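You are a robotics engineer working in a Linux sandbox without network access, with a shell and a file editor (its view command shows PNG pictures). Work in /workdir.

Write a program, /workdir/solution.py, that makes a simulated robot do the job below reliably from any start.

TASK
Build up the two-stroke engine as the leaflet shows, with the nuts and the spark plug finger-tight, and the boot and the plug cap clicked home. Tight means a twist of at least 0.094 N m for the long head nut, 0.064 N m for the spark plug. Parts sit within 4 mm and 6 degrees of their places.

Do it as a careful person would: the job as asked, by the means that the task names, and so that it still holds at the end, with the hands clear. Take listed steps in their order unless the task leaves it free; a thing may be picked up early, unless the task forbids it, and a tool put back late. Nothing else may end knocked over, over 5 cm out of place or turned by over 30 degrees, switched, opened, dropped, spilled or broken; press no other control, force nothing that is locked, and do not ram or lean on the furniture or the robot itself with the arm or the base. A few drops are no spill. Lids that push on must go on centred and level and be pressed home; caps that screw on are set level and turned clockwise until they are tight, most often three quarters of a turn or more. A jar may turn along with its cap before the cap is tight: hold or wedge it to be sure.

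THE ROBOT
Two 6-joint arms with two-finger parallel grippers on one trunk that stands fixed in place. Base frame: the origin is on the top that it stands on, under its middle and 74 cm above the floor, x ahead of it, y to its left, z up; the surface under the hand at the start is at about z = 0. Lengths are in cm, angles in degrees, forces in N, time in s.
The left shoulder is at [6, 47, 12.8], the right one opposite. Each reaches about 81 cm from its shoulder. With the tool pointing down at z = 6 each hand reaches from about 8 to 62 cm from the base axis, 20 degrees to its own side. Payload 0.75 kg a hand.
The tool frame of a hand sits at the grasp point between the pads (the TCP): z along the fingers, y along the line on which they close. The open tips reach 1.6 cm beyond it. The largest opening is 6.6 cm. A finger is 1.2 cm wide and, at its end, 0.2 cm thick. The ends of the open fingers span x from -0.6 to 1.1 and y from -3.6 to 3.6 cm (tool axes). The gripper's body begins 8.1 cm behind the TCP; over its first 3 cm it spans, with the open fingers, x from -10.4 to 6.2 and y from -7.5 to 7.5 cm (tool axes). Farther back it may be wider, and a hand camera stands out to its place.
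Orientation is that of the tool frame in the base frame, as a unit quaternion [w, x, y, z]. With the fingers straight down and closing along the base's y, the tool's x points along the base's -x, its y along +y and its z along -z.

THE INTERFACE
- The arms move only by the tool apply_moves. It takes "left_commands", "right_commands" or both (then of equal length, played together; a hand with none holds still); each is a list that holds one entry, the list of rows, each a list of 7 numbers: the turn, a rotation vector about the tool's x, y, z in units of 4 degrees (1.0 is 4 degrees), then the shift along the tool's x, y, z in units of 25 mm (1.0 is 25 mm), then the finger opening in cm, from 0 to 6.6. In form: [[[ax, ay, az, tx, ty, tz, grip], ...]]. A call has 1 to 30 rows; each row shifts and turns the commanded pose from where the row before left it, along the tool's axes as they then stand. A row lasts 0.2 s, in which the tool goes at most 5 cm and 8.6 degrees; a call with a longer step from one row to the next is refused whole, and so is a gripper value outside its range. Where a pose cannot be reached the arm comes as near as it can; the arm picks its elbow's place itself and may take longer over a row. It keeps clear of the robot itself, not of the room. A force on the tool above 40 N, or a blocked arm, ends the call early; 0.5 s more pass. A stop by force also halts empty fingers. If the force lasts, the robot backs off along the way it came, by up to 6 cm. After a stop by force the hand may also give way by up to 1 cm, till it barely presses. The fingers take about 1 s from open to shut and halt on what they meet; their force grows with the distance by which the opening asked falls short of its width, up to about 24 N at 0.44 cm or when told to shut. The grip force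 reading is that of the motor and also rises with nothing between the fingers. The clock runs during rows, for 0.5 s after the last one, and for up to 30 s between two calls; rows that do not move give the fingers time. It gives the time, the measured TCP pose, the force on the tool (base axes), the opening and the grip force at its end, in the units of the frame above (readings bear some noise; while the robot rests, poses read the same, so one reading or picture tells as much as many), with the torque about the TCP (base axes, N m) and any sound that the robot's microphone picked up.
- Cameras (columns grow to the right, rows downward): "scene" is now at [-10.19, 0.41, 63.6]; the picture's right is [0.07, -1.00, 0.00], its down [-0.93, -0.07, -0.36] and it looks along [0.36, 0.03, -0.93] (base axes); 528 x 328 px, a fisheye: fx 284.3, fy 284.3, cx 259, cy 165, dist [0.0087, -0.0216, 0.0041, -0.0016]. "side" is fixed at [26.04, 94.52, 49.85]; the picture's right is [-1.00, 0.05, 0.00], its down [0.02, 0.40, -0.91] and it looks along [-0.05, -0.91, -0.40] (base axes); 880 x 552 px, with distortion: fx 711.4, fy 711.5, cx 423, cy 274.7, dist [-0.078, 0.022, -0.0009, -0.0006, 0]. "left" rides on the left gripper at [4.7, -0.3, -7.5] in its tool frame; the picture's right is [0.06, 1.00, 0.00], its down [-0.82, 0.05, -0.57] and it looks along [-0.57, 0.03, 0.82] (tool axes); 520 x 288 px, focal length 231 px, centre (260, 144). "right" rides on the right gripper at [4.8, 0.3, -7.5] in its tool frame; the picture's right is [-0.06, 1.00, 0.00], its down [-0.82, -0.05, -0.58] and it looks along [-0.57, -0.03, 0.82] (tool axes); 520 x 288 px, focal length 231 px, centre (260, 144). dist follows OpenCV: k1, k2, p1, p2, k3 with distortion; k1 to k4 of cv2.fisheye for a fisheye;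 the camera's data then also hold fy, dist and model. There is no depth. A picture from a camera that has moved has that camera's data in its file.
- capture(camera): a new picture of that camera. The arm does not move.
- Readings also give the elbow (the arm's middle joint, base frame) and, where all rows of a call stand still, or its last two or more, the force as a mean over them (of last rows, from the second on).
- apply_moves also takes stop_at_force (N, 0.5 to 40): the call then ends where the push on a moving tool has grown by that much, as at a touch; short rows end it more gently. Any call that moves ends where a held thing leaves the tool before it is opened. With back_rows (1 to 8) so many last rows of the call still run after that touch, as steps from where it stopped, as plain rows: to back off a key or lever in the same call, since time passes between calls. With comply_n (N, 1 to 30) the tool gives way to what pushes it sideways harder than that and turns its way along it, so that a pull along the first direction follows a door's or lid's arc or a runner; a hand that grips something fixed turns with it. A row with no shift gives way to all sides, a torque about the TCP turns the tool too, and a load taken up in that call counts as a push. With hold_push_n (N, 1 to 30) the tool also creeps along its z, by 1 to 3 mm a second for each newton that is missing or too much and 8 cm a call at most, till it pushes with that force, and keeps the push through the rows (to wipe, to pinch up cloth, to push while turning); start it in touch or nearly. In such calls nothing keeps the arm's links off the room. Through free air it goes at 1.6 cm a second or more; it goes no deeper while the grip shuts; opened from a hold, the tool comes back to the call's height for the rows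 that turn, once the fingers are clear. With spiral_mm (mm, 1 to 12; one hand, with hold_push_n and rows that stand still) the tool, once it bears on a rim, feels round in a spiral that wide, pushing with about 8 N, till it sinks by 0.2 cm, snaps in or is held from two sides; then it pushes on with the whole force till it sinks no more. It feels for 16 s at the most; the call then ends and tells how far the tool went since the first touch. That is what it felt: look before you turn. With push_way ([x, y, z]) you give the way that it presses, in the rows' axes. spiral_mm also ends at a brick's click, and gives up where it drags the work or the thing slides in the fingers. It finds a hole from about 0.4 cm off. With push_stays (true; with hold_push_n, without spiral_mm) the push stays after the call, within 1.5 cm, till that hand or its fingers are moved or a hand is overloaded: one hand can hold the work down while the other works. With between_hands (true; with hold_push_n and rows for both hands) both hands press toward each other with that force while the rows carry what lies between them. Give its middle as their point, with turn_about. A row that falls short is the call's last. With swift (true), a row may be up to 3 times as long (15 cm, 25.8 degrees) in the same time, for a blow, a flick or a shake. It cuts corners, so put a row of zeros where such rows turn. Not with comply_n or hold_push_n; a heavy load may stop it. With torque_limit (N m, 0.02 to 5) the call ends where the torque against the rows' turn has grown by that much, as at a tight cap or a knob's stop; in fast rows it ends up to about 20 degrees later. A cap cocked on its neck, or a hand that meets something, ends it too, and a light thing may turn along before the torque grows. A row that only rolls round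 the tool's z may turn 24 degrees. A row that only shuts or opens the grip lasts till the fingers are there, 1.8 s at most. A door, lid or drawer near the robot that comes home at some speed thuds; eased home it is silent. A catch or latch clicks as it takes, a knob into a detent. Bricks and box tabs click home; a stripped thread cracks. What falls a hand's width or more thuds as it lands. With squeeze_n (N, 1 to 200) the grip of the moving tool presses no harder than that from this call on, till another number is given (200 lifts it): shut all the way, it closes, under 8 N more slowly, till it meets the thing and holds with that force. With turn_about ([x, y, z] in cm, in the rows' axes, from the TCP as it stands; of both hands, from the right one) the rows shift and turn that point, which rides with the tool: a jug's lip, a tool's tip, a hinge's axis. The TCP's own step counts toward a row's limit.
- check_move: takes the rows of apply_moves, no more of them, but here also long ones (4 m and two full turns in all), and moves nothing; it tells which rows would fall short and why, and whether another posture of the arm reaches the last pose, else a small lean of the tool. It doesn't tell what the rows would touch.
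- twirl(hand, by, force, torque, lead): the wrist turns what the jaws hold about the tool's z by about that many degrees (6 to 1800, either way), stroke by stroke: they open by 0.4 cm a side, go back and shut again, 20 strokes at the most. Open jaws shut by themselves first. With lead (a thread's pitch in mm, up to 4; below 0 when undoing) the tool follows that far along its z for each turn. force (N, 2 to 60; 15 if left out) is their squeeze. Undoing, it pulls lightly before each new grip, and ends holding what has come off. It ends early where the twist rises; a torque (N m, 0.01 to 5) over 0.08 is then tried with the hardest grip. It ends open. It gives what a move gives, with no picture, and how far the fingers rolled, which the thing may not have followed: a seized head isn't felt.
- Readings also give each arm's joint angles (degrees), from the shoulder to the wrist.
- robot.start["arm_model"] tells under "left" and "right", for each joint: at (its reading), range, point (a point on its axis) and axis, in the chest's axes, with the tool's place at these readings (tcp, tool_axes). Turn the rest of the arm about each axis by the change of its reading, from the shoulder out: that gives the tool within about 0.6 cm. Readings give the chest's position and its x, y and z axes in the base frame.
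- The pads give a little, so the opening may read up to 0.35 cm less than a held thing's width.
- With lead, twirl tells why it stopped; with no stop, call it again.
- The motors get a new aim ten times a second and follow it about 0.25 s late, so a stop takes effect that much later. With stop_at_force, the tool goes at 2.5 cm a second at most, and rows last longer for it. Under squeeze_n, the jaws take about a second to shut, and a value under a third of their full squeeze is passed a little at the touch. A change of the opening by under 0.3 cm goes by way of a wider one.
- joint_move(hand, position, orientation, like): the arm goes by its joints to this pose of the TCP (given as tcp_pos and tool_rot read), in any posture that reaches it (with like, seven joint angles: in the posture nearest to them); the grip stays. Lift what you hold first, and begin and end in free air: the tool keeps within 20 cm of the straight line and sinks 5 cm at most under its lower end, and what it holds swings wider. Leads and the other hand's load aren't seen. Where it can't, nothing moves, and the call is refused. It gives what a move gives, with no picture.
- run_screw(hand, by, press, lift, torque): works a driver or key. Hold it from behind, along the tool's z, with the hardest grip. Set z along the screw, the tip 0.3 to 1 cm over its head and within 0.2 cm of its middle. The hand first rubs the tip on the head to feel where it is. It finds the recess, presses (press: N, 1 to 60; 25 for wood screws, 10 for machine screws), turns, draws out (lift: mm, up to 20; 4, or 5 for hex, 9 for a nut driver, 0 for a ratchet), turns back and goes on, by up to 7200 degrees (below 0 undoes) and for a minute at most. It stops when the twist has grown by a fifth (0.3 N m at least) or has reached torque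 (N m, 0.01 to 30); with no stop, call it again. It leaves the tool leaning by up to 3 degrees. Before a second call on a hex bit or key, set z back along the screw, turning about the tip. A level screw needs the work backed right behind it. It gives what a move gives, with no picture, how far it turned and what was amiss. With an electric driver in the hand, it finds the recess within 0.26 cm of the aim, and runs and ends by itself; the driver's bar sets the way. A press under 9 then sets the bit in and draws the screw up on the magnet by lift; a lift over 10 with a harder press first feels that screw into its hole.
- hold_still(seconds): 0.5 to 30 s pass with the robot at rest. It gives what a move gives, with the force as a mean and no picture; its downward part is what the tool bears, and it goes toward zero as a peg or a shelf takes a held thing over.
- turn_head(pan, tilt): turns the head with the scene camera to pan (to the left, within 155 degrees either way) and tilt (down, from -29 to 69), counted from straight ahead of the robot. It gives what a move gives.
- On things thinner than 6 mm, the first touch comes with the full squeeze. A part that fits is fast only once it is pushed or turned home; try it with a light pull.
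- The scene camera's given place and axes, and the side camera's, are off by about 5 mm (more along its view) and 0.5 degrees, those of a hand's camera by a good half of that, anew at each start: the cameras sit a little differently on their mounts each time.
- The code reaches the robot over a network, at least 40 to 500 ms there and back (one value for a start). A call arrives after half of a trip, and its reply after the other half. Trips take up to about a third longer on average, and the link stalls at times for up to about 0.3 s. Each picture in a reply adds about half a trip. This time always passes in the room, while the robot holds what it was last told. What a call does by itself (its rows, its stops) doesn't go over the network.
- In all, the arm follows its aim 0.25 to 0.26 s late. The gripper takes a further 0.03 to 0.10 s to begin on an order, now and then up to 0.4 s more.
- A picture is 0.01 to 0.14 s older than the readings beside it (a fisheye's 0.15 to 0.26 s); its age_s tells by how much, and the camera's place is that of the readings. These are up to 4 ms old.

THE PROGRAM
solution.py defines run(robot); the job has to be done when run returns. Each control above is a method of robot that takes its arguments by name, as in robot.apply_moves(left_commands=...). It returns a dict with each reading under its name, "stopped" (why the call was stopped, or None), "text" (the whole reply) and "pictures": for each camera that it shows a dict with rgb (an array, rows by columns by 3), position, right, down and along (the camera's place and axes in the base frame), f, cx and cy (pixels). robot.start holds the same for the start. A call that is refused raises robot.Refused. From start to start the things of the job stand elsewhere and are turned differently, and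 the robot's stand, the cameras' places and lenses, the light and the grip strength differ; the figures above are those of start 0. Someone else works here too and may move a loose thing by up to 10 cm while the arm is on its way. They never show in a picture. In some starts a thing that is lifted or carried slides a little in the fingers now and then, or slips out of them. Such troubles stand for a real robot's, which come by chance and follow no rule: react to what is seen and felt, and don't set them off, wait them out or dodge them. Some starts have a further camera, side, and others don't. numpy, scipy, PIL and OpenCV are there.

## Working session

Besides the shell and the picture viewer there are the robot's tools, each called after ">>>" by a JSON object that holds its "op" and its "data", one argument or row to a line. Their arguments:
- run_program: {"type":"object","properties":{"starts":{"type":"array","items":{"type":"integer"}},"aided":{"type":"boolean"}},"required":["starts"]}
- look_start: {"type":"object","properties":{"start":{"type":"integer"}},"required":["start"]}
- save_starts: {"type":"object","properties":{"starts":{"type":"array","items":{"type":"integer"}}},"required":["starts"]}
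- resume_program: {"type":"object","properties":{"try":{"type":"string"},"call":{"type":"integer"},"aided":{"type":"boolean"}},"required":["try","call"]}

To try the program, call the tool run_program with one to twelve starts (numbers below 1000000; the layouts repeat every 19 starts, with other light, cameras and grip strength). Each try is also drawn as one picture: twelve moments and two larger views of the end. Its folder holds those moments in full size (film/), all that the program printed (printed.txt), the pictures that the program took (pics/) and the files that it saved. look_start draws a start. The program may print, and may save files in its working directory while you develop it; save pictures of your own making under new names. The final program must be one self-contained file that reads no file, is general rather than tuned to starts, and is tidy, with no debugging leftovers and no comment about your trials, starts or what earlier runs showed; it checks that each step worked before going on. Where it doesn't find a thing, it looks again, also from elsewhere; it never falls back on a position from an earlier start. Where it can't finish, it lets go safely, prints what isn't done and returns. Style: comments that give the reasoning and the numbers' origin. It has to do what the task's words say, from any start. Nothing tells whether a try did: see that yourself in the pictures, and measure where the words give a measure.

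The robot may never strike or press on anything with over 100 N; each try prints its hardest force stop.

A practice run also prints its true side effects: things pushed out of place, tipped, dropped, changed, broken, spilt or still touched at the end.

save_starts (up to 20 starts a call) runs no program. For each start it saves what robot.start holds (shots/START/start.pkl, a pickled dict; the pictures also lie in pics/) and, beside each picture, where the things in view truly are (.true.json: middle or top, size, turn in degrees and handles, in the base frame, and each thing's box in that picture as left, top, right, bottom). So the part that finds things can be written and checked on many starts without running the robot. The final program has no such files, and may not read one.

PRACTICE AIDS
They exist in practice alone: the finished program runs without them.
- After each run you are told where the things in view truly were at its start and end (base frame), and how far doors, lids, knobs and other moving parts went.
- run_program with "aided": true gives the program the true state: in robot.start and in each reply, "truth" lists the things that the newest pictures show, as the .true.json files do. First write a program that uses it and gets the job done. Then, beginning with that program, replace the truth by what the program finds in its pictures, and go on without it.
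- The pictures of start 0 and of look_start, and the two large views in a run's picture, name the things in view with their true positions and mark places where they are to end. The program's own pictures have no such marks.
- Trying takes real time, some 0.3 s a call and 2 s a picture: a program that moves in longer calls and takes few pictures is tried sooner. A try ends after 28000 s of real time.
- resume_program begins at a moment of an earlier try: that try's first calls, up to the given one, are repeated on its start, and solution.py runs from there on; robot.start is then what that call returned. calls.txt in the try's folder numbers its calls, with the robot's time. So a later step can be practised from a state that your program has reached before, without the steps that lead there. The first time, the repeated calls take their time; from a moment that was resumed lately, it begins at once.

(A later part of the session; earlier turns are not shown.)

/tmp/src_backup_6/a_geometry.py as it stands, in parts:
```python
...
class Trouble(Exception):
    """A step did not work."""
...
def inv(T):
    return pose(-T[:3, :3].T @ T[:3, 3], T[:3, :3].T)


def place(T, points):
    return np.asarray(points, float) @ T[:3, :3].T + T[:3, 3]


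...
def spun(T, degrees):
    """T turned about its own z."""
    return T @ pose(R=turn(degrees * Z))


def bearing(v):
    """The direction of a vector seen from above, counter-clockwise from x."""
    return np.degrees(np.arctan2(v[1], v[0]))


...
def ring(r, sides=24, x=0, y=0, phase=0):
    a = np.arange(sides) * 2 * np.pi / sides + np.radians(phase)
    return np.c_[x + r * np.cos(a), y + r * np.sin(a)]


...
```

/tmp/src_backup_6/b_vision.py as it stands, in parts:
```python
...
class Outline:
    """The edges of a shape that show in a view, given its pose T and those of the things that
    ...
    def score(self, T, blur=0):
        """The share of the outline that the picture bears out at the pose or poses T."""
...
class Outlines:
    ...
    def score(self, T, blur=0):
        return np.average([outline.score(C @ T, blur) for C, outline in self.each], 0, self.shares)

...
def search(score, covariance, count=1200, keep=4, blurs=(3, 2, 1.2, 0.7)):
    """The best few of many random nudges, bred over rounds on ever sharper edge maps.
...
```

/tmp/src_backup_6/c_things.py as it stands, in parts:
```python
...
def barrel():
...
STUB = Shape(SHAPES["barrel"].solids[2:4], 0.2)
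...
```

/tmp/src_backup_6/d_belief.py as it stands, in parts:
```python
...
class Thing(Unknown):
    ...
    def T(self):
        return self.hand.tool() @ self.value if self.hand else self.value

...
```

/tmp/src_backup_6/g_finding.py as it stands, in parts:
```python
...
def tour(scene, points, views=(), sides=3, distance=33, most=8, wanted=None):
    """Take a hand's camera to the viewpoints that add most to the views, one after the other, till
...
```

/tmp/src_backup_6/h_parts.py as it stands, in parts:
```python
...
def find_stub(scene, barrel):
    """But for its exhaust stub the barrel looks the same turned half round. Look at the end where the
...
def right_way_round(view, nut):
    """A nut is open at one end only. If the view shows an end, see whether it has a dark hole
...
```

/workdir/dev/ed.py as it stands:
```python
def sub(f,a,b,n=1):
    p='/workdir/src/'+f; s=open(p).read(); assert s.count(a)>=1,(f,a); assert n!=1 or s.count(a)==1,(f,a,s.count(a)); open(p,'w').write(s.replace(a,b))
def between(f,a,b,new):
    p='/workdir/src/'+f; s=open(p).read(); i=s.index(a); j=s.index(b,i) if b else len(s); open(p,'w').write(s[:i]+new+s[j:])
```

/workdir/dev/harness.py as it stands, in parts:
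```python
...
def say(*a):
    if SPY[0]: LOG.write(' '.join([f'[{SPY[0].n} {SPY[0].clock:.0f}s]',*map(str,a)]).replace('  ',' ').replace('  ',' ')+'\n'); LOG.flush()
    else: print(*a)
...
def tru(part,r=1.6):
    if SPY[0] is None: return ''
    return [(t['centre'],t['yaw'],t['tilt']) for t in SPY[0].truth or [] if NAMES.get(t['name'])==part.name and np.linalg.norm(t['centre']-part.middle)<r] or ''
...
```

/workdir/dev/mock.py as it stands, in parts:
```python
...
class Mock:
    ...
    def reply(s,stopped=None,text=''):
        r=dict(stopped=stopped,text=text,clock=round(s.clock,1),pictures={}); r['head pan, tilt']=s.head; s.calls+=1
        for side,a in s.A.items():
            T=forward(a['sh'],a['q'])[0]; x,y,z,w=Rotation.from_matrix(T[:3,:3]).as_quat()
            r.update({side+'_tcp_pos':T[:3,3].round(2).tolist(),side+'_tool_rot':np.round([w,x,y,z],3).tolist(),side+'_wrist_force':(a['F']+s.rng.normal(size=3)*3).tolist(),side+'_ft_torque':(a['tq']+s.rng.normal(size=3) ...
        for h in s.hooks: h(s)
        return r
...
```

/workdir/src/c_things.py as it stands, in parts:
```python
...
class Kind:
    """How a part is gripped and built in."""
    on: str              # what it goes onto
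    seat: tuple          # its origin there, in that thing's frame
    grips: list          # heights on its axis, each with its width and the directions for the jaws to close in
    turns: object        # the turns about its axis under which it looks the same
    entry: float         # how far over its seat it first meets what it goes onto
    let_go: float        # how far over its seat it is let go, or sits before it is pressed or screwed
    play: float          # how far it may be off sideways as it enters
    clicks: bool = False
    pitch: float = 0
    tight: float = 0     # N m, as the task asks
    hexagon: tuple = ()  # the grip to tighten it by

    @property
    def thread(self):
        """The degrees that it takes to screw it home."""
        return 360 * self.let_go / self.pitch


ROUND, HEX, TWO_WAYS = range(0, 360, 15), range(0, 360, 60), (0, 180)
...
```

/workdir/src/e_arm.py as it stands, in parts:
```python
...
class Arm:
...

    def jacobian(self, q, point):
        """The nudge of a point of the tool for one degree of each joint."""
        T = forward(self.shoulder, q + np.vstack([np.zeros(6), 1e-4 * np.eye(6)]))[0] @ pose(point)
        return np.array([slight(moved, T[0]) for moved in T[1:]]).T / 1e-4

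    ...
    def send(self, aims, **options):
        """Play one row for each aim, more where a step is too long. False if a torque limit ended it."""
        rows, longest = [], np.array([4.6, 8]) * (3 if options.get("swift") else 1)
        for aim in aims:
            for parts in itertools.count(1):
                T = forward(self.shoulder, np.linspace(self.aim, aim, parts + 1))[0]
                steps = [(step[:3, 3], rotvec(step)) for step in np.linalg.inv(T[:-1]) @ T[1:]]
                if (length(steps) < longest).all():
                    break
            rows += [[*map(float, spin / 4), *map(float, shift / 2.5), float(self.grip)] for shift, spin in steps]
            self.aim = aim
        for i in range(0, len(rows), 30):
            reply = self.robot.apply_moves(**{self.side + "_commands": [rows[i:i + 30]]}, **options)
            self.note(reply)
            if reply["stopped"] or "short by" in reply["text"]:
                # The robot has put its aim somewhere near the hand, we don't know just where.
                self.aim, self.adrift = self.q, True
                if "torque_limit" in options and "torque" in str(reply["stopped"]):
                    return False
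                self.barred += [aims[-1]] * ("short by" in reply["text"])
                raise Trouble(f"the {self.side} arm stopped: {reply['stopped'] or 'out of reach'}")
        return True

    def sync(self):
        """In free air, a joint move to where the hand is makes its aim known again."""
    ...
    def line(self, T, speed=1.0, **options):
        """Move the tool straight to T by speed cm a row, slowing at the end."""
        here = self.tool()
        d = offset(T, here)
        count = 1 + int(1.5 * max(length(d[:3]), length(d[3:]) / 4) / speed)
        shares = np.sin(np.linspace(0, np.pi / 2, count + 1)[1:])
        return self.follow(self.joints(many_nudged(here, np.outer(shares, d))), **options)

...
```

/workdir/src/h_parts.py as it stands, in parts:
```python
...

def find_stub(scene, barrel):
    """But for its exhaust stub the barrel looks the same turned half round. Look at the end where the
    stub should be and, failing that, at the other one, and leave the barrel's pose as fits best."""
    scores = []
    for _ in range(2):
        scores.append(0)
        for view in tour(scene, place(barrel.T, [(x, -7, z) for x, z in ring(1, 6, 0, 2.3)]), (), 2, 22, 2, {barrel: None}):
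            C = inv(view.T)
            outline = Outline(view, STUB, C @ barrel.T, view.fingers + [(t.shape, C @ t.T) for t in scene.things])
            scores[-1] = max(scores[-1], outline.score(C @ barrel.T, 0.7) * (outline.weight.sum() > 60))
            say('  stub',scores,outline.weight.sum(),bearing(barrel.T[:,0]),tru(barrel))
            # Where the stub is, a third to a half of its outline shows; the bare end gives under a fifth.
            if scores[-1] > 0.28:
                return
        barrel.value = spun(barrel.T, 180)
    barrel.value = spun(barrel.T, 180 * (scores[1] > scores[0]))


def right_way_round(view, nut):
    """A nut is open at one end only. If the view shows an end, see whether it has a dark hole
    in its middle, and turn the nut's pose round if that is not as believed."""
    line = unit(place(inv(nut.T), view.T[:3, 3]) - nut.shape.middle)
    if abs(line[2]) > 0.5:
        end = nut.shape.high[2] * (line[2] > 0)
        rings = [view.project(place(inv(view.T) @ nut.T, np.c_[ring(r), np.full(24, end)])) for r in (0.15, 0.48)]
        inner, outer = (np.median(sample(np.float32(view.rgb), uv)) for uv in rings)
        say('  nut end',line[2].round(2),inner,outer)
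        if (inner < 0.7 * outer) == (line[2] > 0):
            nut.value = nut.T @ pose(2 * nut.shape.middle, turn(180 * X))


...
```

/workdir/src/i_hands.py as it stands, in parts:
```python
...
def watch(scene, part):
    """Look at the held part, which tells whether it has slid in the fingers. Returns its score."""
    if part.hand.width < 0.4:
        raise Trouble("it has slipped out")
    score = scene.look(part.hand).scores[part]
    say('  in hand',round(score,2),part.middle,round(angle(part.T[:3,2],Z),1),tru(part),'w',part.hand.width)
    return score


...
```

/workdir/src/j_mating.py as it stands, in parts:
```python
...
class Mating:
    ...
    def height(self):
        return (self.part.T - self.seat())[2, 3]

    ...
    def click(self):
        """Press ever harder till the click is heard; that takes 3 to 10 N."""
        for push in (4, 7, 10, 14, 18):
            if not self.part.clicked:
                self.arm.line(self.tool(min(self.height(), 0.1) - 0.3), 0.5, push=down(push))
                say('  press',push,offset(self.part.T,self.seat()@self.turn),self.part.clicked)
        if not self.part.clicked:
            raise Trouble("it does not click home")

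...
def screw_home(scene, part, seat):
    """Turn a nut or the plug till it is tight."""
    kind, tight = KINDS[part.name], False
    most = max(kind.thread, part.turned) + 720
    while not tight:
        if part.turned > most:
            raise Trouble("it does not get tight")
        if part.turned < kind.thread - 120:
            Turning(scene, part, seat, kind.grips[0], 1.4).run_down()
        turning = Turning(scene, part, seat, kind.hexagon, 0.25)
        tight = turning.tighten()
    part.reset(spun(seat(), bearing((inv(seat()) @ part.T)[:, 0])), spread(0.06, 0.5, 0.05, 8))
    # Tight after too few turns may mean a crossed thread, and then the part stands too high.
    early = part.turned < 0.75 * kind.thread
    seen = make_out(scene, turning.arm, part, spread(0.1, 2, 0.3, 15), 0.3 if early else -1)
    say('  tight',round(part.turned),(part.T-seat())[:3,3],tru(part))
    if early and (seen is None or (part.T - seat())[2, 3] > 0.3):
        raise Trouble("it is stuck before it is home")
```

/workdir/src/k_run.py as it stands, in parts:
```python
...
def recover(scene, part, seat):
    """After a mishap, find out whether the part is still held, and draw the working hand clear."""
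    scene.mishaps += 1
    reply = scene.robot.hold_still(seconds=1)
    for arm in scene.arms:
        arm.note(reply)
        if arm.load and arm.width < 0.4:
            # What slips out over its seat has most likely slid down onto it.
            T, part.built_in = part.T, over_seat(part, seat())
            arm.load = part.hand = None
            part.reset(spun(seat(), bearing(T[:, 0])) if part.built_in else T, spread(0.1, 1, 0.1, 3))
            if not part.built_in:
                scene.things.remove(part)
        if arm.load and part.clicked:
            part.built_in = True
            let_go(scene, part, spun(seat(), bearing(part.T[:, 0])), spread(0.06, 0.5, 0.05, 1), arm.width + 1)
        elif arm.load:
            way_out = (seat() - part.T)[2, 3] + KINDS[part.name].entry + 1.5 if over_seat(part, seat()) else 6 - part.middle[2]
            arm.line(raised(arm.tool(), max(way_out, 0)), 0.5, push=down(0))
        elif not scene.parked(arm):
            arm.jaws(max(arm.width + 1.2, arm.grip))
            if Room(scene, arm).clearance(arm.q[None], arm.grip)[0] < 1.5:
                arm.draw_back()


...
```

```bash
cd /workdir; tail -n 24 /tmp/bash_jobs.1000/623caebe1b12/stdout | cut -c1-400; grep -h "back out" runs/m_3/log.txt | head -40 | tr '\n' ';'; grep -h " hold " runs/m_3/log.txt | wc -l
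```

```text
boot: it is nowhere to be seen
boot: it is nowhere to be seen
boot: it is nowhere to be seen
boot: it is nowhere to be seen
boot: it is nowhere to be seen
Stopped, because the boot could not be built in. Not built in: boot, green gasket, barrel, copper gasket, head, washer, washer, washer, washer, nut, nut, nut, nut, spark plug, plug cap.
calls 579 clock 1303.9 real 481 cpu 454 MB 304
layout 3: NOT ['washer', 'washer', 'washer', 'washer', 'green gasket', 'barrel', 'copper gasket', 'head', 'nut', 'nut', 'nut', 'nut', 'spark plug', 'plug cap', 'boot'] t=1304 calls=580 pics=238 events=[(95, 'boot SLIPPED at [34.5  4.9 11.2]'), (96, 'TOUCH left hand boot'), (98, 'TOUCH left hand reed block'), (98, 'TOUCH left hand boot'), (98, 'TOUCH left hand reed block'), (98, 'TOUCH left hand bo

==> /tmp/m13.txt <==
barrel: it does not sit right
      MOCK[250] barrel let go 0.00 over the floor, rocks 1 deg
barrel: it does not sit right
      MOCK[346] copper gasket SLID [0.08 0.   0.49]
      MOCK[450] washer SLID [-0.06  0.    0.44]
      MOCK[677] nut let go 0.00 over the floor, rocks 30 deg
      MOCK[696] nut SLID [0.14 0.   0.07]
      MOCK[761] spark plug let go 0.00 over the floor, rocks 6 deg
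      MOCK[834] plug cap SLID [-0.26  0.    0.25]
The engine is built up.
calls 848 clock 1837.4 real 700 cpu 665 MB 292
layout 13: DONE t=1837 calls=849 pics=211 events=[(346, 'copper gasket SLID [0.08 0.   0.49]'), (450, 'washer SLID [-0.06  0.    0.44]'), (696, 'nut SLID [0.14 0.   0.07]'), (834, 'plug cap SLID [-0.26  0.    0.25]')] real=703
runs/m_3/log.txt:1
runs/m_13/log.txt:16
[105 211s] back out 6 [0.14];0
```

```bash
cd /workdir; head -12 /tmp/m3.txt | cut -c1-200; awk '/===== boot/,/===== green/' runs/m_3/log.txt | cut -c1-200 | head -40; head -8 /tmp/m13.txt | cut -c1-200; awk '/===== barrel/,/===== copper/' runs/m_13/log.txt | cut -c1-200 | head -70
```

```text
      MOCK[95] boot SLIPPED at [34.5  4.9 11.2]
      MOCK[96] TOUCH left hand boot
      MOCK[98] TOUCH left hand reed block
      MOCK[98] TOUCH left hand boot
      MOCK[98] TOUCH left hand reed block
      MOCK[98] TOUCH left hand boot
      MOCK[98] TOUCH left hand reed block
      MOCK[98] TOUCH left hand boot
      MOCK[98] TOUCH left hand reed block
      MOCK[98] TOUCH left hand boot
      MOCK[99] TOUCH left hand reed block
      MOCK[99] TOUCH left hand boot
[80 166s] ===== boot (0, 0) real 83 ('MB', 221, 297)
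[80 166s] plan boot left [0.8] lean 25 final True [5.6 4.5] 
[82 171s] make_out boot 0.87 [36.24 37.02 1.98] 
[84 174s] make_out boot 0.9 [36.24 37.03 1.98] 
[88 181s] width 3.15 26 of 3.2 [ 0.02 0.01 -0.02 -0.08 -0.2 0.04]
[90 184s] in hand 0.83 [36.25 37.03 6.97] 19.1 w 3.15
[90 184s] plan boot left [0.42] lean 25 final True [0. 4.45] 
[92 190s] in hand 0.85 [34.27 5.75 13.96] 0.2 w 3.15
[94 192s] in hand 0.85 [34.33 5.76 13.1 ] 0.2 w 3.15
[95 194s] aim 0 [-0.02 -0.03 0.03 0.03 0.1 -0.32]
[96 196s] lower 0.45 0 [-0.03 -0.01 0.5 0.09 0.01 -2.31]
[97 198s] lower 0.2 0 [-0.03 -0.02 0.21 -0.07 0.05 -0.08]
[98 199s] press 4 [ 0.03 0.41 -1.07 1.28 0.03 -0.25] False
[99 201s] press 7 [ 0.11 0.6 -2.29 1.61 -0.36 -0.29] False
[100 202s] press 10 [ 0.13 0.86 -4.45 2.62 -0.1 -0.41] False
[101 204s] press 14 [ 0.09 1.27 -7.31 3.6 -0.21 -0.83] False
[102 206s] press 18 [ -0.06 1.71 -10.8 4.43 -0.13 -1.13] False
[102 206s] MISHAP Trouble('it does not click home') ['build_in', 'run', 'click']
[105 211s] back out 6 [0.14]
[170 353s] MISHAP Trouble('it is nowhere to be seen') ['build_in', 'seek']
[239 508s] MISHAP Trouble('it is nowhere to be seen') ['build_in', 'seek']
[306 661s] MISHAP Trouble('it is nowhere to be seen') ['build_in', 'seek']
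[375 829s] MISHAP Trouble('it is nowhere to be seen') ['build_in', 'seek']
[444 994s] MISHAP Trouble('it is nowhere to be seen') ['build_in', 'seek']
[509 1140s] MISHAP Trouble('it is nowhere to be seen') ['build_in', 'seek']
[576 1298s] MISHAP Trouble('it is nowhere to be seen') ['build_in', 'seek']
barrel: it does not sit right
      MOCK[191] barrel let go 0.00 over the floor, rocks 0 deg
barrel: it does not sit right
      MOCK[250] barrel let go 0.00 over the floor, rocks 1 deg
barrel: it does not sit right
      MOCK[346] copper gasket SLID [0.08 0.   0.49]
      MOCK[450] washer SLID [-0.06  0.    0.44]
      MOCK[677] nut let go 0.00 over the floor, rocks 30 deg
[124 248s] ===== barrel (0, 0) real 105 ('MB', 210, 292)
[124 248s] back out 2 [0.82]
[125 250s] back out 5 [0.85]
[128 258s] stub [np.float64(0.30523161358804124)] 104.73635452806262 22.446769192277532 
[128 258s] plan barrel left [0.82] lean 25 final True [6.6 6.6] 
[130 262s] make_out barrel 0.45 [47.8 12.38 4.19] 
[132 264s] make_out barrel 0.62 [47.81 12.38 4.19] 
[135 270s] width 5.76 26 of 5.8 [ 0.09 -0.03 -0.04 -0.24 -0.38 0.14]
[137 273s] in hand 0.65 [47.67 12.43 9.12] 0.5 w 5.76
[137 273s] plan barrel left [0.41] lean 25 final True [0. 6.6] 
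[139 280s] in hand 0.69 [34.25 6.21 26.8 ] 0.1 w 5.76
[141 282s] in hand 0.68 [34.25 6.24 25.8 ] 0.0 w 5.76
[142 284s] aim 0 [-0.01 -0.04 0.04 0.12 0.07 -0.09]
[143 285s] lower 10.15 0 [-0.01 -0.02 10.2 0.87 0.61 -0.46]
[144 288s] lower 8.51 0 [-0.01 0. 8.56 -0.1 -0.03 -0.02]
[145 290s] lower 6.87 0 [ 0.01 -0. 6.89 -0.04 0.01 0.05]
[146 292s] lower 5.2 0 [ 0.02 0.03 5.25 0.01 -0.05 0.02]
[147 295s] lower 3.55 0 [-0.03 -0.04 3.63 -0.12 0.02 0.03]
[148 297s] lower 1.94 0 [ 0.01 -0.02 1.93 0. -0.04 -0.06]
[149 300s] lower 0.24 0 [ 0.01 -0.02 0.23 0.01 -0.04 -0.09]
[150 301s] lower 0 0 [-0. -0.02 0.05 -0.03 -0.03 -0.03]
[154 306s] make_out barrel 0.51 [34.27 6.27 14.69] 
[154 306s] back out 4 [0.8]
[157 312s] stub [np.float64(0.05907576045130263)] 124.0584493151573 0.4978048474679785 
[159 315s] stub [np.float64(0.27509207362875215)] 140.13328385365446 0.5017957847708188 
[161 319s] stub [np.float64(0.27509207362875215), np.float64(0.32272957635783783)] 98.73399694597666 -179.493980890953 
[161 319s] seated [-0.02 0.01 0.01] 0.2 180.0 
[163 322s] make_out barrel 0.24 [34.24 7.86 14.68] 
[165 324s] make_out barrel 0.5 [34.23 7.87 14.69] 
[165 324s] seated [-0.02 0.02 0.01] 0.2 180.0 
[165 324s] MISHAP Trouble('it does not sit right') ['build_in', 'check_seated']
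[169 329s] stub [np.float64(0.1440734152599953)] 125.09368064531245 -179.49040085381546 
[171 332s] stub [np.float64(0.2505985206557347)] 126.4513713066577 -179.48907825566192 
[173 336s] stub [np.float64(0.2505985206557347), np.float64(0.07396639092526683)] 137.84702277282292 0.5064851000752424 
[175 340s] stub [np.float64(0.2505985206557347), np.float64(0.23521816956662134)] 143.7428850984591 0.4998537215269235 
[175 340s] plan barrel left [ inf 8.73] lean -15 final False [6.6 6.6] (array([13.31, 16.4 , -0.01]), 0)
[177 344s] make_out barrel 0.53 [34.23 7.87 14.69] 
[179 347s] make_out barrel 0.63 [34.24 7.87 14.69] 
[182 353s] width 5.76 26 of 5.8 [-0.01 -0.02 0.01 -0.45 -0.31 0.01]
[184 358s] in hand 0.68 [34.21 7.9 26.78] 0.3 w 5.76
[184 358s] plan barrel left [inf 8.2] lean -15 final False [0. 6.6] (array([13.31, 15.6 , -0.01]), 0)
[187 368s] in hand 0.64 [14.01 15.97 7.3 ] 0.1 w 5.76
[193 378s] set down 0.58 [14.09 15.81 3.3 ] 0.1 
[193 378s] plan barrel left [1.65] lean 25 final True [6.6 6.6] 
[195 382s] make_out barrel 0.4 [14.08 15.81 3.31] 
[197 385s] make_out barrel 0.6 [14.09 15.81 3.32] 
[200 390s] width 5.76 26 of 5.8 [ 0.14 0.09 -0.06 -0.01 -0.34 -0.26]
[202 394s] in hand 0.66 [13.9 15.72 8.33] 0.6 w 5.76
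[202 394s] plan barrel left [1.16] lean 25 final True [0. 6.6] 
[205 402s] in hand 0.67 [34.22 6.27 26.84] 0.1 w 5.76
[207 405s] in hand 0.68 [34.23 6.23 25.78] 0.1 w 5.76
[208 407s] aim 0 [-0.02 -0.03 0.05 0.15 0.16 -0.07]
[209 408s] lower 10.15 0 [-0.04 0. 10.17 0.94 0.72 -0.42]
[210 411s] lower 8.47 0 [-0.02 0.01 8.49 -0.02 0.06 0.09]
[211 413s] lower 6.78 0 [ 0.02 -0.04 6.77 -0.02 -0.05 0.01]
[212 416s] lower 5.06 0 [ 0.03 -0.03 4.96 0.03 -0.02 0.01]
[213 418s] lower 3.25 0 [-0.02 -0.01 3.21 0.06 0.05 -0. ]
[214 420s] lower 1.5 0 [ 0.05 0.01 1.5 -0.03 0.03 0.11]
[215 423s] lower 0 0 [ 0.02 -0.04 -0.01 -0.05 -0.07 0.02]
[219 428s] make_out barrel 0.52 [34.26 6.25 14.68] 
[219 428s] back out 4 [0.81]
[222 434s] stub [np.float64(0.003695643362524502)] 124.01483424921454 0.4253163848792351 
[224 440s] stub [np.float64(0.003695643362524502)] 134.65538860152176 0.41371963035683307 
[226 443s] stub [np.float64(0.003695643362524502), np.float64(0.3978986626450673)] 123.10799920350398 -179.58014456187053 
[226 443s] seated [-0.01 0. 0.01] 0.2 180.0 
[228 446s] make_out barrel 0.23 [34.24 7.87 14.68] 
[230 448s] make_out barrel 0.26 [34.24 7.87 14.68] 
[230 448s] seated [-0.01 0. 0.01] 0.2 180.0 
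[230 448s] MISHAP Trouble('it does not sit right') ['build_in', 'check_seated']
[234 453s] stub [np.float64(0.2890415476799253)] 124.23518487086145 -179.6019602661133 
```

```bash
cd /workdir; for r in runs/01[5678]_*; do echo -n "$r: "; grep -h " stub " $r/log.txt | sed 's/np.float64(\([-0-9.e]*\))/\1/g' | python -c "
import sys,re
for l in sys.stdin:
    m=re.search(r'stub \[(.*?)\] (\S+) (\S+)(.*)',l); t=re.search(r'\], (\S+), (\d+)\)',m.group(4))
    ok='?' if not t else 'R' if abs((float(m.group(3))-90-float(t.group(1))+180)%360-180)<90 else 'W'
    print(ok,[round(float(x),2) for x in m.group(1).split(',')],round(float(m.group(2))),end='; ')
print()"; done; grep -n "SLIPPED" -B6 -A6 dev/mock.py | cut -c1-220 | head -50
```

```text
runs/015_start38: 
runs/015_start39: 
runs/015_start40: 
runs/015_start41: 
runs/015_start44: 
runs/015_start45: 
runs/015_start48: 
runs/015_start49: 
runs/015_start51: 
runs/015_start52: 
runs/015_start54: 
runs/015_start55: 
runs/016_start57: 
runs/016_start58: 
runs/016_start59: 
runs/016_start60: 
runs/016_start61: 
runs/016_start64: 
runs/016_start67: 
runs/016_start70: 
runs/016_start72: 
runs/016_start73: 
runs/016_start74: 
runs/016_start75: 
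runs/017_start77: R [0.43] 157; R [0.43] 123; 
runs/017_start78: R [0.45] 129; R [0.53] 133; 
runs/017_start79: R [0.34] 129; R [0.45] 132; 
runs/017_start81: R [0.51] 131; R [0.43] 133; 
runs/017_start82: R [0.45] 97; R [0.47] 133; 
runs/017_start84: R [0.42] 128; R [0.53] 102; 
runs/017_start85: R [0.38] 127; R [0.54] 145; 
runs/017_start86: R [0.42] 134; R [0.47] 124; 
runs/017_start87: R [0.36] 122; R [0.41] 133; 
runs/017_start89: R [0.35] 98; R [0.43] 137; 
runs/017_start91: R [0.44] 141; R [0.51] 99; 
runs/017_start92: R [0.26] 96; R [0.26] 128; ? [0.26, 0.0] 136; ? [0.26, 0.03] 157; R [0.41] 134; 
runs/018_start100: R [0.48] 132; R [0.61] 135; 
runs/018_start102: R [0.08] 126; R [0.18] 142; ? [0.18, 0.0] 129; ? [0.18, 0.0] 130; R [0.43] 122; 
runs/018_start103: R [0.53] 140; R [0.48] 130; 
runs/018_start106: R [0.43] 131; R [0.48] 134; 
runs/018_start107: R [0.53] 138; R [0.53] 129; 
runs/018_start109: R [0.51] 143; R [0.45] 133; 
runs/018_start111: R [0.48] 127; R [0.46] 137; 
runs/018_start112: R [0.38] 102; R [0.51] 152; 
runs/018_start113: R [0.33] 137; R [0.41] 123; 
runs/018_start95: R [0.49] 137; R [0.48] 138; 
runs/018_start98: R [0.46] 131; R [0.5] 160; 
runs/018_start99: R [0.41] 143; R [0.56] 109; 
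153-        for side in cm:
154-            a=s.A[side]; o=a['held']
155-            if o is not None and o.seat is None and s.floor(o,o.T)>2:
156-                if s.rng.random()<s.slide:
157-                    d=np.r_[s.rng.normal()*.1,0,abs(s.rng.normal())*.25]; R=turn(s.rng.normal()*2*Y); a['rel']=pose(PINCH+d,R)@pose(-PINCH)@a['rel']; o.T=s.tool(side)@a['rel']; s.note(f'{o.name} SLID {d.round(2)}')
158-                if s.rng.random()<s.slip:
159:                    a['held']=o.hand=None; a['w']=0; s.note(f'{o.name} SLIPPED at {o.T[:3,3].round(1)}')
160-                    for seat,entry,play in s.seats(o):
161-                        if np.linalg.norm((o.T-seat)[:2,3])<.15: o.seat=seat; o.T=pose(seat[:3,3]+Z*THREAD.get(o.name,(0,))[0],o.T[:3,:3])
162-                    if o.seat is None:
163-                        p=o.T[:3,3]+s.rng.normal(size=3)*2
164-                        while abs(p[0]-s.E[0,3])<9+o.shape.radius and abs(p[1]-s.E[1,3])<13+o.shape.radius: p=p+s.rng.normal(size=3)*2
165-                        o.T=pose(p,turn(s.rng.normal(size=3)*(50 if o.shape.radius<4.5 else 5))@o.T[:3,:3])
```

```bash
cd /workdir; cat runs/01[5678]_*/printed.txt | grep -v "^calls\|built up" | sed 's/[0-9.]\+ cm/X cm/; s/row [0-9]*/row N/; s/[0-9]\+ N/N N/' | cut -c1-150 | sort | uniq -c | sort -rn | head -30; grep -l "slip\|leaves\|left the" runs/01[5678]_*/replies.txt
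```

```text
     14 spark plug: it does not get tight
     14 reed block: the jaws closed to X cm
      9 spark plug: the jaws find nothing to turn
      9 reed block: the left arm stopped: out of reach
      9 nut: it is not where it was
      7 nut: no grip can be found
      6 spark plug: no grip can be found
      6 spark plug: its thread does not catch
      6 reed block: it does not go on
      6 TIME UP
      5 nut: its thread does not catch
      4 nut: the right arm stopped: stopped in row N (right hand): the held thing left the tool; the commanded pose is now the measured one
      4 Stopped, because the reed block could not be built in. Not built in: reed block, boot, green gasket, barrel, copper gasket, head, washer, washer, wash
      3 nut: the right arm stopped: stopped in row N (right hand): the force on the tool passed its limit at N N (the readings are from after the stop); the c
      3 nut: the jaws find nothing to turn
      3 nut: the jaws closed to X cm
      3 Stopped, because the spark plug could not be built in. Not built in: spark plug, plug cap.
      2 spark plug: it is not where it was
      2 reed block: the left arm stopped: stopped in row N (left hand): the force on the tool passed its limit at N N (the readings are from after the stop); 
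      2 reed block: it does not sit right
      2 head: it is not where it was
      1 spark plug: the right arm stopped: stopped in row N (right hand): the force on the tool passed its limit at N N (the readings are from after the stop)
      1 spark plug: it has slipped out
      1 spark plug: it does not sit right
      1 reed block: it is not where it was
      1 nut: the right arm stopped: out of reach
      1 nut: the left wrist would have to flip
      1 head: the right arm stopped: stopped in row N (right hand): the held thing left the tool; the commanded pose is now the measured one
      1 green gasket: the left arm stopped: stopped in row N (left hand): the force on the tool passed its limit at N N (the readings are from after the stop)
      1 boot: it is not where it was
runs/017_start77/replies.txt
runs/017_start79/replies.txt
runs/017_start85/replies.txt
```

```bash
cd /workdir; for r in $(grep -l "held thing left" runs/01[5678]_*/log.txt); do echo == $r; grep -B3 -A9 "MISHAP.*held thing left" $r | cut -c1-210; tail -n 2 $(dirname $r)/printed.txt | cut -c1-100; done | head -110
```

```text
== runs/017_start77/log.txt
[268 647s] make_out head 0.73 [ 41.57 -34.53 2.27] [([41.6, -34.1, 2.3], 50.0, 0)]
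[272 655s] width 5.76 32.9 of 5.75 [-0.07 -0.07 -0.02 -0.08 0.14 0.02]
[273 658s]  stopped in row 12 (right hand): the held thing left the tool; the commanded pose is now the measured one
[273 658s] MISHAP Trouble('the right arm stopped: stopped in row 12 (right hand): the held thing left the tool; the commanded pose is now the measured one') ['build_in', 'fetch', 'pick', 'line', 'follow', 'send
[284 677s] seed head [ 41.52 -34.52 2.36] tilt 2 4 fill 0.89 score 0.53 False
[284 677s] plan head right [4.26] lean 25 final True [6.6 6.6] 
[286 683s] make_out head 0.74 [ 41.5 -34.49 2.29] [([41.5, -34.1, 2.3], 49.0, 0)]
[288 686s] make_out head 0.74 [ 41.51 -34.49 2.26] [([41.5, -34.1, 2.3], 49.0, 0)]
[291 692s] width 5.75 32.8 of 5.75 [ 0. -0.01 -0.08 0.04 -0.11 0.05]
[293 695s] in hand 0.76 [ 41.43 -34.54 7.07] 0.3 [([41.4, -34.1, 7.1], 49.0, 1)] w 5.75
[293 695s] plan head right [1.4] lean 25 final True [0. 6.6] 
[295 703s] in hand 0.75 [29.67 1.07 25.1 ] 0.2 [([29.5, 1.4, 25.1], -90.0, 0)] w 5.75
[297 706s] in hand 0.75 [29.59 1.32 24.12] 0.3 [([29.4, 1.6, 24.1], -90.0, 0)] w 5.75
The engine is built up.
calls 718 clock 1961.9 real 3992 cpu 237 MB 249
== runs/017_start79/log.txt
[477 1293s] in hand 0.53 [ 50.55 -16.57 5.26] 89.6 [([50.4, -16.7, 5.3], 89.0, 90)] w 1.42
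[477 1293s] plan nut right [7.56] lean 80 final True [0. 2.72] 
[478 1298s]  heard: thud | stopped in row 11 (right hand): the held thing left the tool; the commanded pose is now the measured one
[478 1298s] MISHAP Trouble('the right arm stopped: stopped in row 11 (right hand): the held thing left the tool; the commanded pose is now the measured one') ['build_in', 'run', 'go', 'move', 'follow', 'send']
[484 1313s] look_into -0.10767199501937606 [48. 13.79 1.03] [ 0.98 0.18 -0.04] 
[486 1320s] look_into -0.010410554451271448 [48. 13.79 1.03] [ 0.98 0.18 -0.04] 
[488 1326s] look_into 0.019556708617615652 [48. 13.79 1.03] [ 0.98 0.18 -0.04] 
[490 1330s] look_into -0.04008350365051834 [48. 13.79 1.03] [ 0.98 0.18 -0.04] 
[490 1330s] plan nut left [39.8 43.34] lean 85 final True [2.69 2.59] 
[493 1360s] make_out nut 0.19 [48. 13.79 1.03] 
[495 1364s] make_out nut 0.21 [48. 13.79 1.03] 
[497 1367s] make_out nut 0.21 [48. 13.79 1.03] 
[497 1367s] MISHAP Trouble('it is not where it was') ['build_in', 'fetch', 'approach']
--
[562 1600s]  stopped in row 10 (right hand): the torque grew by the amount asked; the commanded pose is now the measured one
[562 1600s] turn False False 37 2500 w 1.25 T [-0.06 -0.01 -0.09] [([32.4, -5.9, 22.4], -46.0, 0)]
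[563 1605s]  stopped in row 15 (right hand): the held thing left the tool; the commanded pose is now the measured one
[563 1605s] MISHAP Trouble('the right arm stopped: stopped in row 15 (right hand): the held thing left the tool; the commanded pose is now the measured one') ['build_in', 'screw_home', 'stroke', 'send']
[569 1616s]  jumped nut -0.02 0.34 [-0. -0.42 0.48 0.35 6.83 -8.79]
[569 1616s] make_out nut 0.34 [32.65 -5.75 22.63] [([32.4, -5.9, 22.4], -47.0, 0)]
[569 1616s] seated [-0.06 -0.12 0.14] 1.3 0.0 [([32.4, -5.9, 22.4], -47.0, 0)]
[569 1616s] ok True
[569 1616s] screw nut right 0 -45 -380
[576 1646s] MISHAP Trouble('the jaws find nothing to turn') ['build_in', 'screw_home']
[581 1656s] make_out nut 0.29 [32.66 -5.67 22.47] [([32.5, -5.9, 22.4], -49.0, 0)]
[583 1660s] make_out nut 0.4 [32.66 -5.66 22.47] [([32.5, -5.9, 22.4], -49.0, 0)]
[583 1660s] seated [-0.03 -0.03 -0.03] 3.0 0.0 [([32.5, -5.9, 22.4], -49.0, 0)]
--
[598 1694s] ok True
[598 1694s] screw nut right 0 -45 -380
[602 1708s]  stopped in row 10 (right hand): the held thing left the tool; the commanded pose is now the measured one
[602 1708s] MISHAP Trouble('the right arm stopped: stopped in row 10 (right hand): the held thing left the tool; the commanded pose is now the measured one') ['build_in', 'screw_home', 'stroke', 'send']
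[608 1718s] make_out nut 0.18 [32.67 -5.65 22.51] [([32.4, -5.9, 22.4], -49.0, 0)]
[610 1723s] make_out nut 0.42 [32.67 -5.66 22.51] [([32.4, -5.9, 22.4], -49.0, 0)]
[610 1723s] seated [ 0.02 -0. -0. ] 3.2 0.0 [([32.4, -5.9, 22.4], -49.0, 0)]
[610 1723s] seated [ 0.02 -0. -0. ] 3.2 0.0 [([32.4, -5.9, 22.4], -49.0, 0)]
[610 1723s] seated [ 0.02 -0. -0. ] 3.2 0.0 [([32.4, -5.9, 22.4], -49.0, 0)]
[610 1723s] ok True
[610 1723s] screw nut right -8 -45 -380
[615 1743s] turn True True 329 329 w 1.4 T [ 0.05 -0.12 0.21] [([32.4, -5.9, 22.4], -49.0, 0)]
[617 1755s] turn True True 300 629 w 1.39 T [ 0.1 -0.18 0.16] [([32.4, -5.9, 22.4], -49.0, 0)]
The engine is built up.
calls 1309 clock 3658.1 real 6827 cpu 354 MB 252
== runs/017_start85/log.txt
[498 1318s] turn False False 51 2200 w 1.24 T [-0.11 0.09 -0.16] [([36.6, -6.0, 22.4], -10.0, 0)]
[499 1324s] turn False True 29 2229 w 1.4 T [ 0.05 -0.11 0.3 ] [([36.6, -6.0, 22.4], -18.0, 0)]
[500 1331s]  stopped in row 24 (right hand): the held thing left the tool; the commanded pose is now the measured one
[500 1331s] MISHAP Trouble('the right arm stopped: stopped in row 24 (right hand): the held thing left the tool; the commanded pose is now the measured one') ['build_in', 'screw_home', 'stroke', 'send']
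[506 1341s]  jumped nut 0.08 0.58 [ -0.03 -0.5 0.67 0.82 10.31 -12.2 ]
[506 1341s] make_out nut 0.58 [36.61 -6.57 22.61] [([36.7, -5.9, 22.4], -24.0, 0)]
[506 1341s] seated [-0.12 -0.06 0.06] 1.2 0.0 [([36.7, -5.9, 22.4], -24.0, 0)]
[506 1341s] ok True
[506 1341s] screw nut right 0 -50 -380
[512 1354s]  stopped in row 4 (right hand): the torque grew by the amount asked; the commanded pose is now the measured one
[512 1354s] turn False False 3 2232 w 1.27 T [ 0.18 -0.05 -0.03] [([36.7, -5.9, 22.4], -24.0, 0)]
[513 1356s]  stopped in row 4 (right hand): the torque grew by the amount asked; the commanded pose is now the measured one
[513 1356s] turn False False 1 2233 w 1.27 T [ 0.22 -0.04 0.04] [([36.7, -5.9, 22.4], -24.0, 0)]
The engine is built up.
calls 653 clock 1756.6 real 3758 cpu 189 MB 228
```

```bash
cd /workdir; cat > /tmp/e2.py <<'E'
exec(open('/workdir/dev/ed.py').read())
sub('e_arm.py','''                raise Trouble(f"the {self.side} arm stopped: {reply['stopped'] or 'out of reach'}")
''','''                raise Trouble(f"the {self.side} arm stopped: {reply['stopped'] or 'out of reach'}")
            if self.dropped:
                raise Trouble("it has slipped out of the fingers")
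''')
sub('e_arm.py','''    def jacobian(self, q, point):''','''    @property
    def dropped(self):
        """Whether the jaws have shut on what they should hold; the thinnest grip is 0.9 cm wide."""
        return self.load is not None and self.width < 0.4

    def jacobian(self, q, point):''')
sub('i_hands.py','''    if part.hand.width < 0.4:
        raise Trouble("it has slipped out")
''','')
sub('k_run.py','if arm.load and arm.width < 0.4:','if arm.dropped:')
sub('j_mating.py','''            if not self.part.clicked:
                self.arm.line(''','''            if not self.part.clicked and self.height() > -1:    # any deeper, it is sliding in the fingers
                self.arm.line(''')
between('h_parts.py','def find_stub(','def right_way_round(','''def find_stub(scene, barrel):
    """But for its exhaust stub the barrel looks the same turned half round. Look at the end where the
    stub should be and, failing that, at the other one, and leave the barrel's pose as fits best."""
    plain = 0.28    # where the stub is, a third to a half of its outline shows; the bare end gives next to none

    def stub_score():
        best = 0
        for view in tour(scene, place(barrel.T, [(x, -7, z) for x, z in ring(1, 6, 0, 2.3)]), (), 2, 22, 2, {barrel: None}):
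            C = inv(view.T)
            outline = Outline(view, STUB, C @ barrel.T, view.fingers + [(t.shape, C @ t.T) for t in scene.things])
            best = max(best, outline.score(C @ barrel.T, 0.7) * (outline.weight.sum() > 60))
            say('  stub',[best],outline.weight.sum(),bearing(barrel.T[:,0]),tru(barrel))
            if best > plain:
                break
        return best
    expected = stub_score()
    if expected <= plain:
        barrel.value = spun(barrel.T, 180)
        if stub_score() < expected + 0.1:
            barrel.value = spun(barrel.T, 180)


''')
sub('j_mating.py','''        raise Trouble("it is stuck before it is home")
''','''        raise Trouble("it is stuck before it is home")
    print(f"{part.name}: tight after {part.turned:.0f} degrees")
''')
E
python /tmp/e2.py && bash dev/mk.sh; grep -h "back out" runs/m_13/log.txt | tr '\n' ';'; grep -h " hold " runs/m_13/log.txt | wc -l; timeout 500 python dev/m.py 3 1 'M.slide=.04; M.slip=.003; STEPS[6:]=[]' | cut -c1-300
```

```text
2508 solution.py
[98 197s] back out 3 [0.67];[124 248s] back out 2 [0.82];[125 250s] back out 5 [0.85];[154 306s] back out 4 [0.8];[219 428s] back out 4 [0.81];[277 542s] back out 4 [0.82];[325 628s] back out 4 [0.84];[377 730s] back out 2 [0.68];[505 1027s] back out 1 [0.67];[519 1053s] back out 1 [0.98];[565 1176s] back out 1 [0.75];[633 1343s] back out 1 [0.71];[647 1367s] back out 1 [0.96];[728 1577s] back out 2 [0.6];[743 1603s] back out 1 [0.97];[808 1757s] back out 1 [0.88];10
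      MOCK[95] boot SLIPPED at [34.5  4.9 11.2]
boot: it has slipped out of the fingers
      MOCK[97] TOUCH left hand boot
boot: it does not sit right
      MOCK[222] head SLID [-0.02  0.    0.1 ]
      MOCK[223] head SLID [0.03 0.   0.48]
The engine is built up.
calls 236 clock 482.5 real 166 cpu 168 MB 299
layout 3: NOT ['washer', 'washer', 'washer', 'washer', 'nut', 'nut', 'nut', 'nut', 'spark plug', 'plug cap'] t=482 calls=237 pics=69 events=[(95, 'boot SLIPPED at [34.5  4.9 11.2]'), (97, 'TOUCH left hand boot'), (222, 'head SLID [-0.02  0.    0.1 ]'), (223, 'head SLID [0.03 0.   0.48]')] real=168
```

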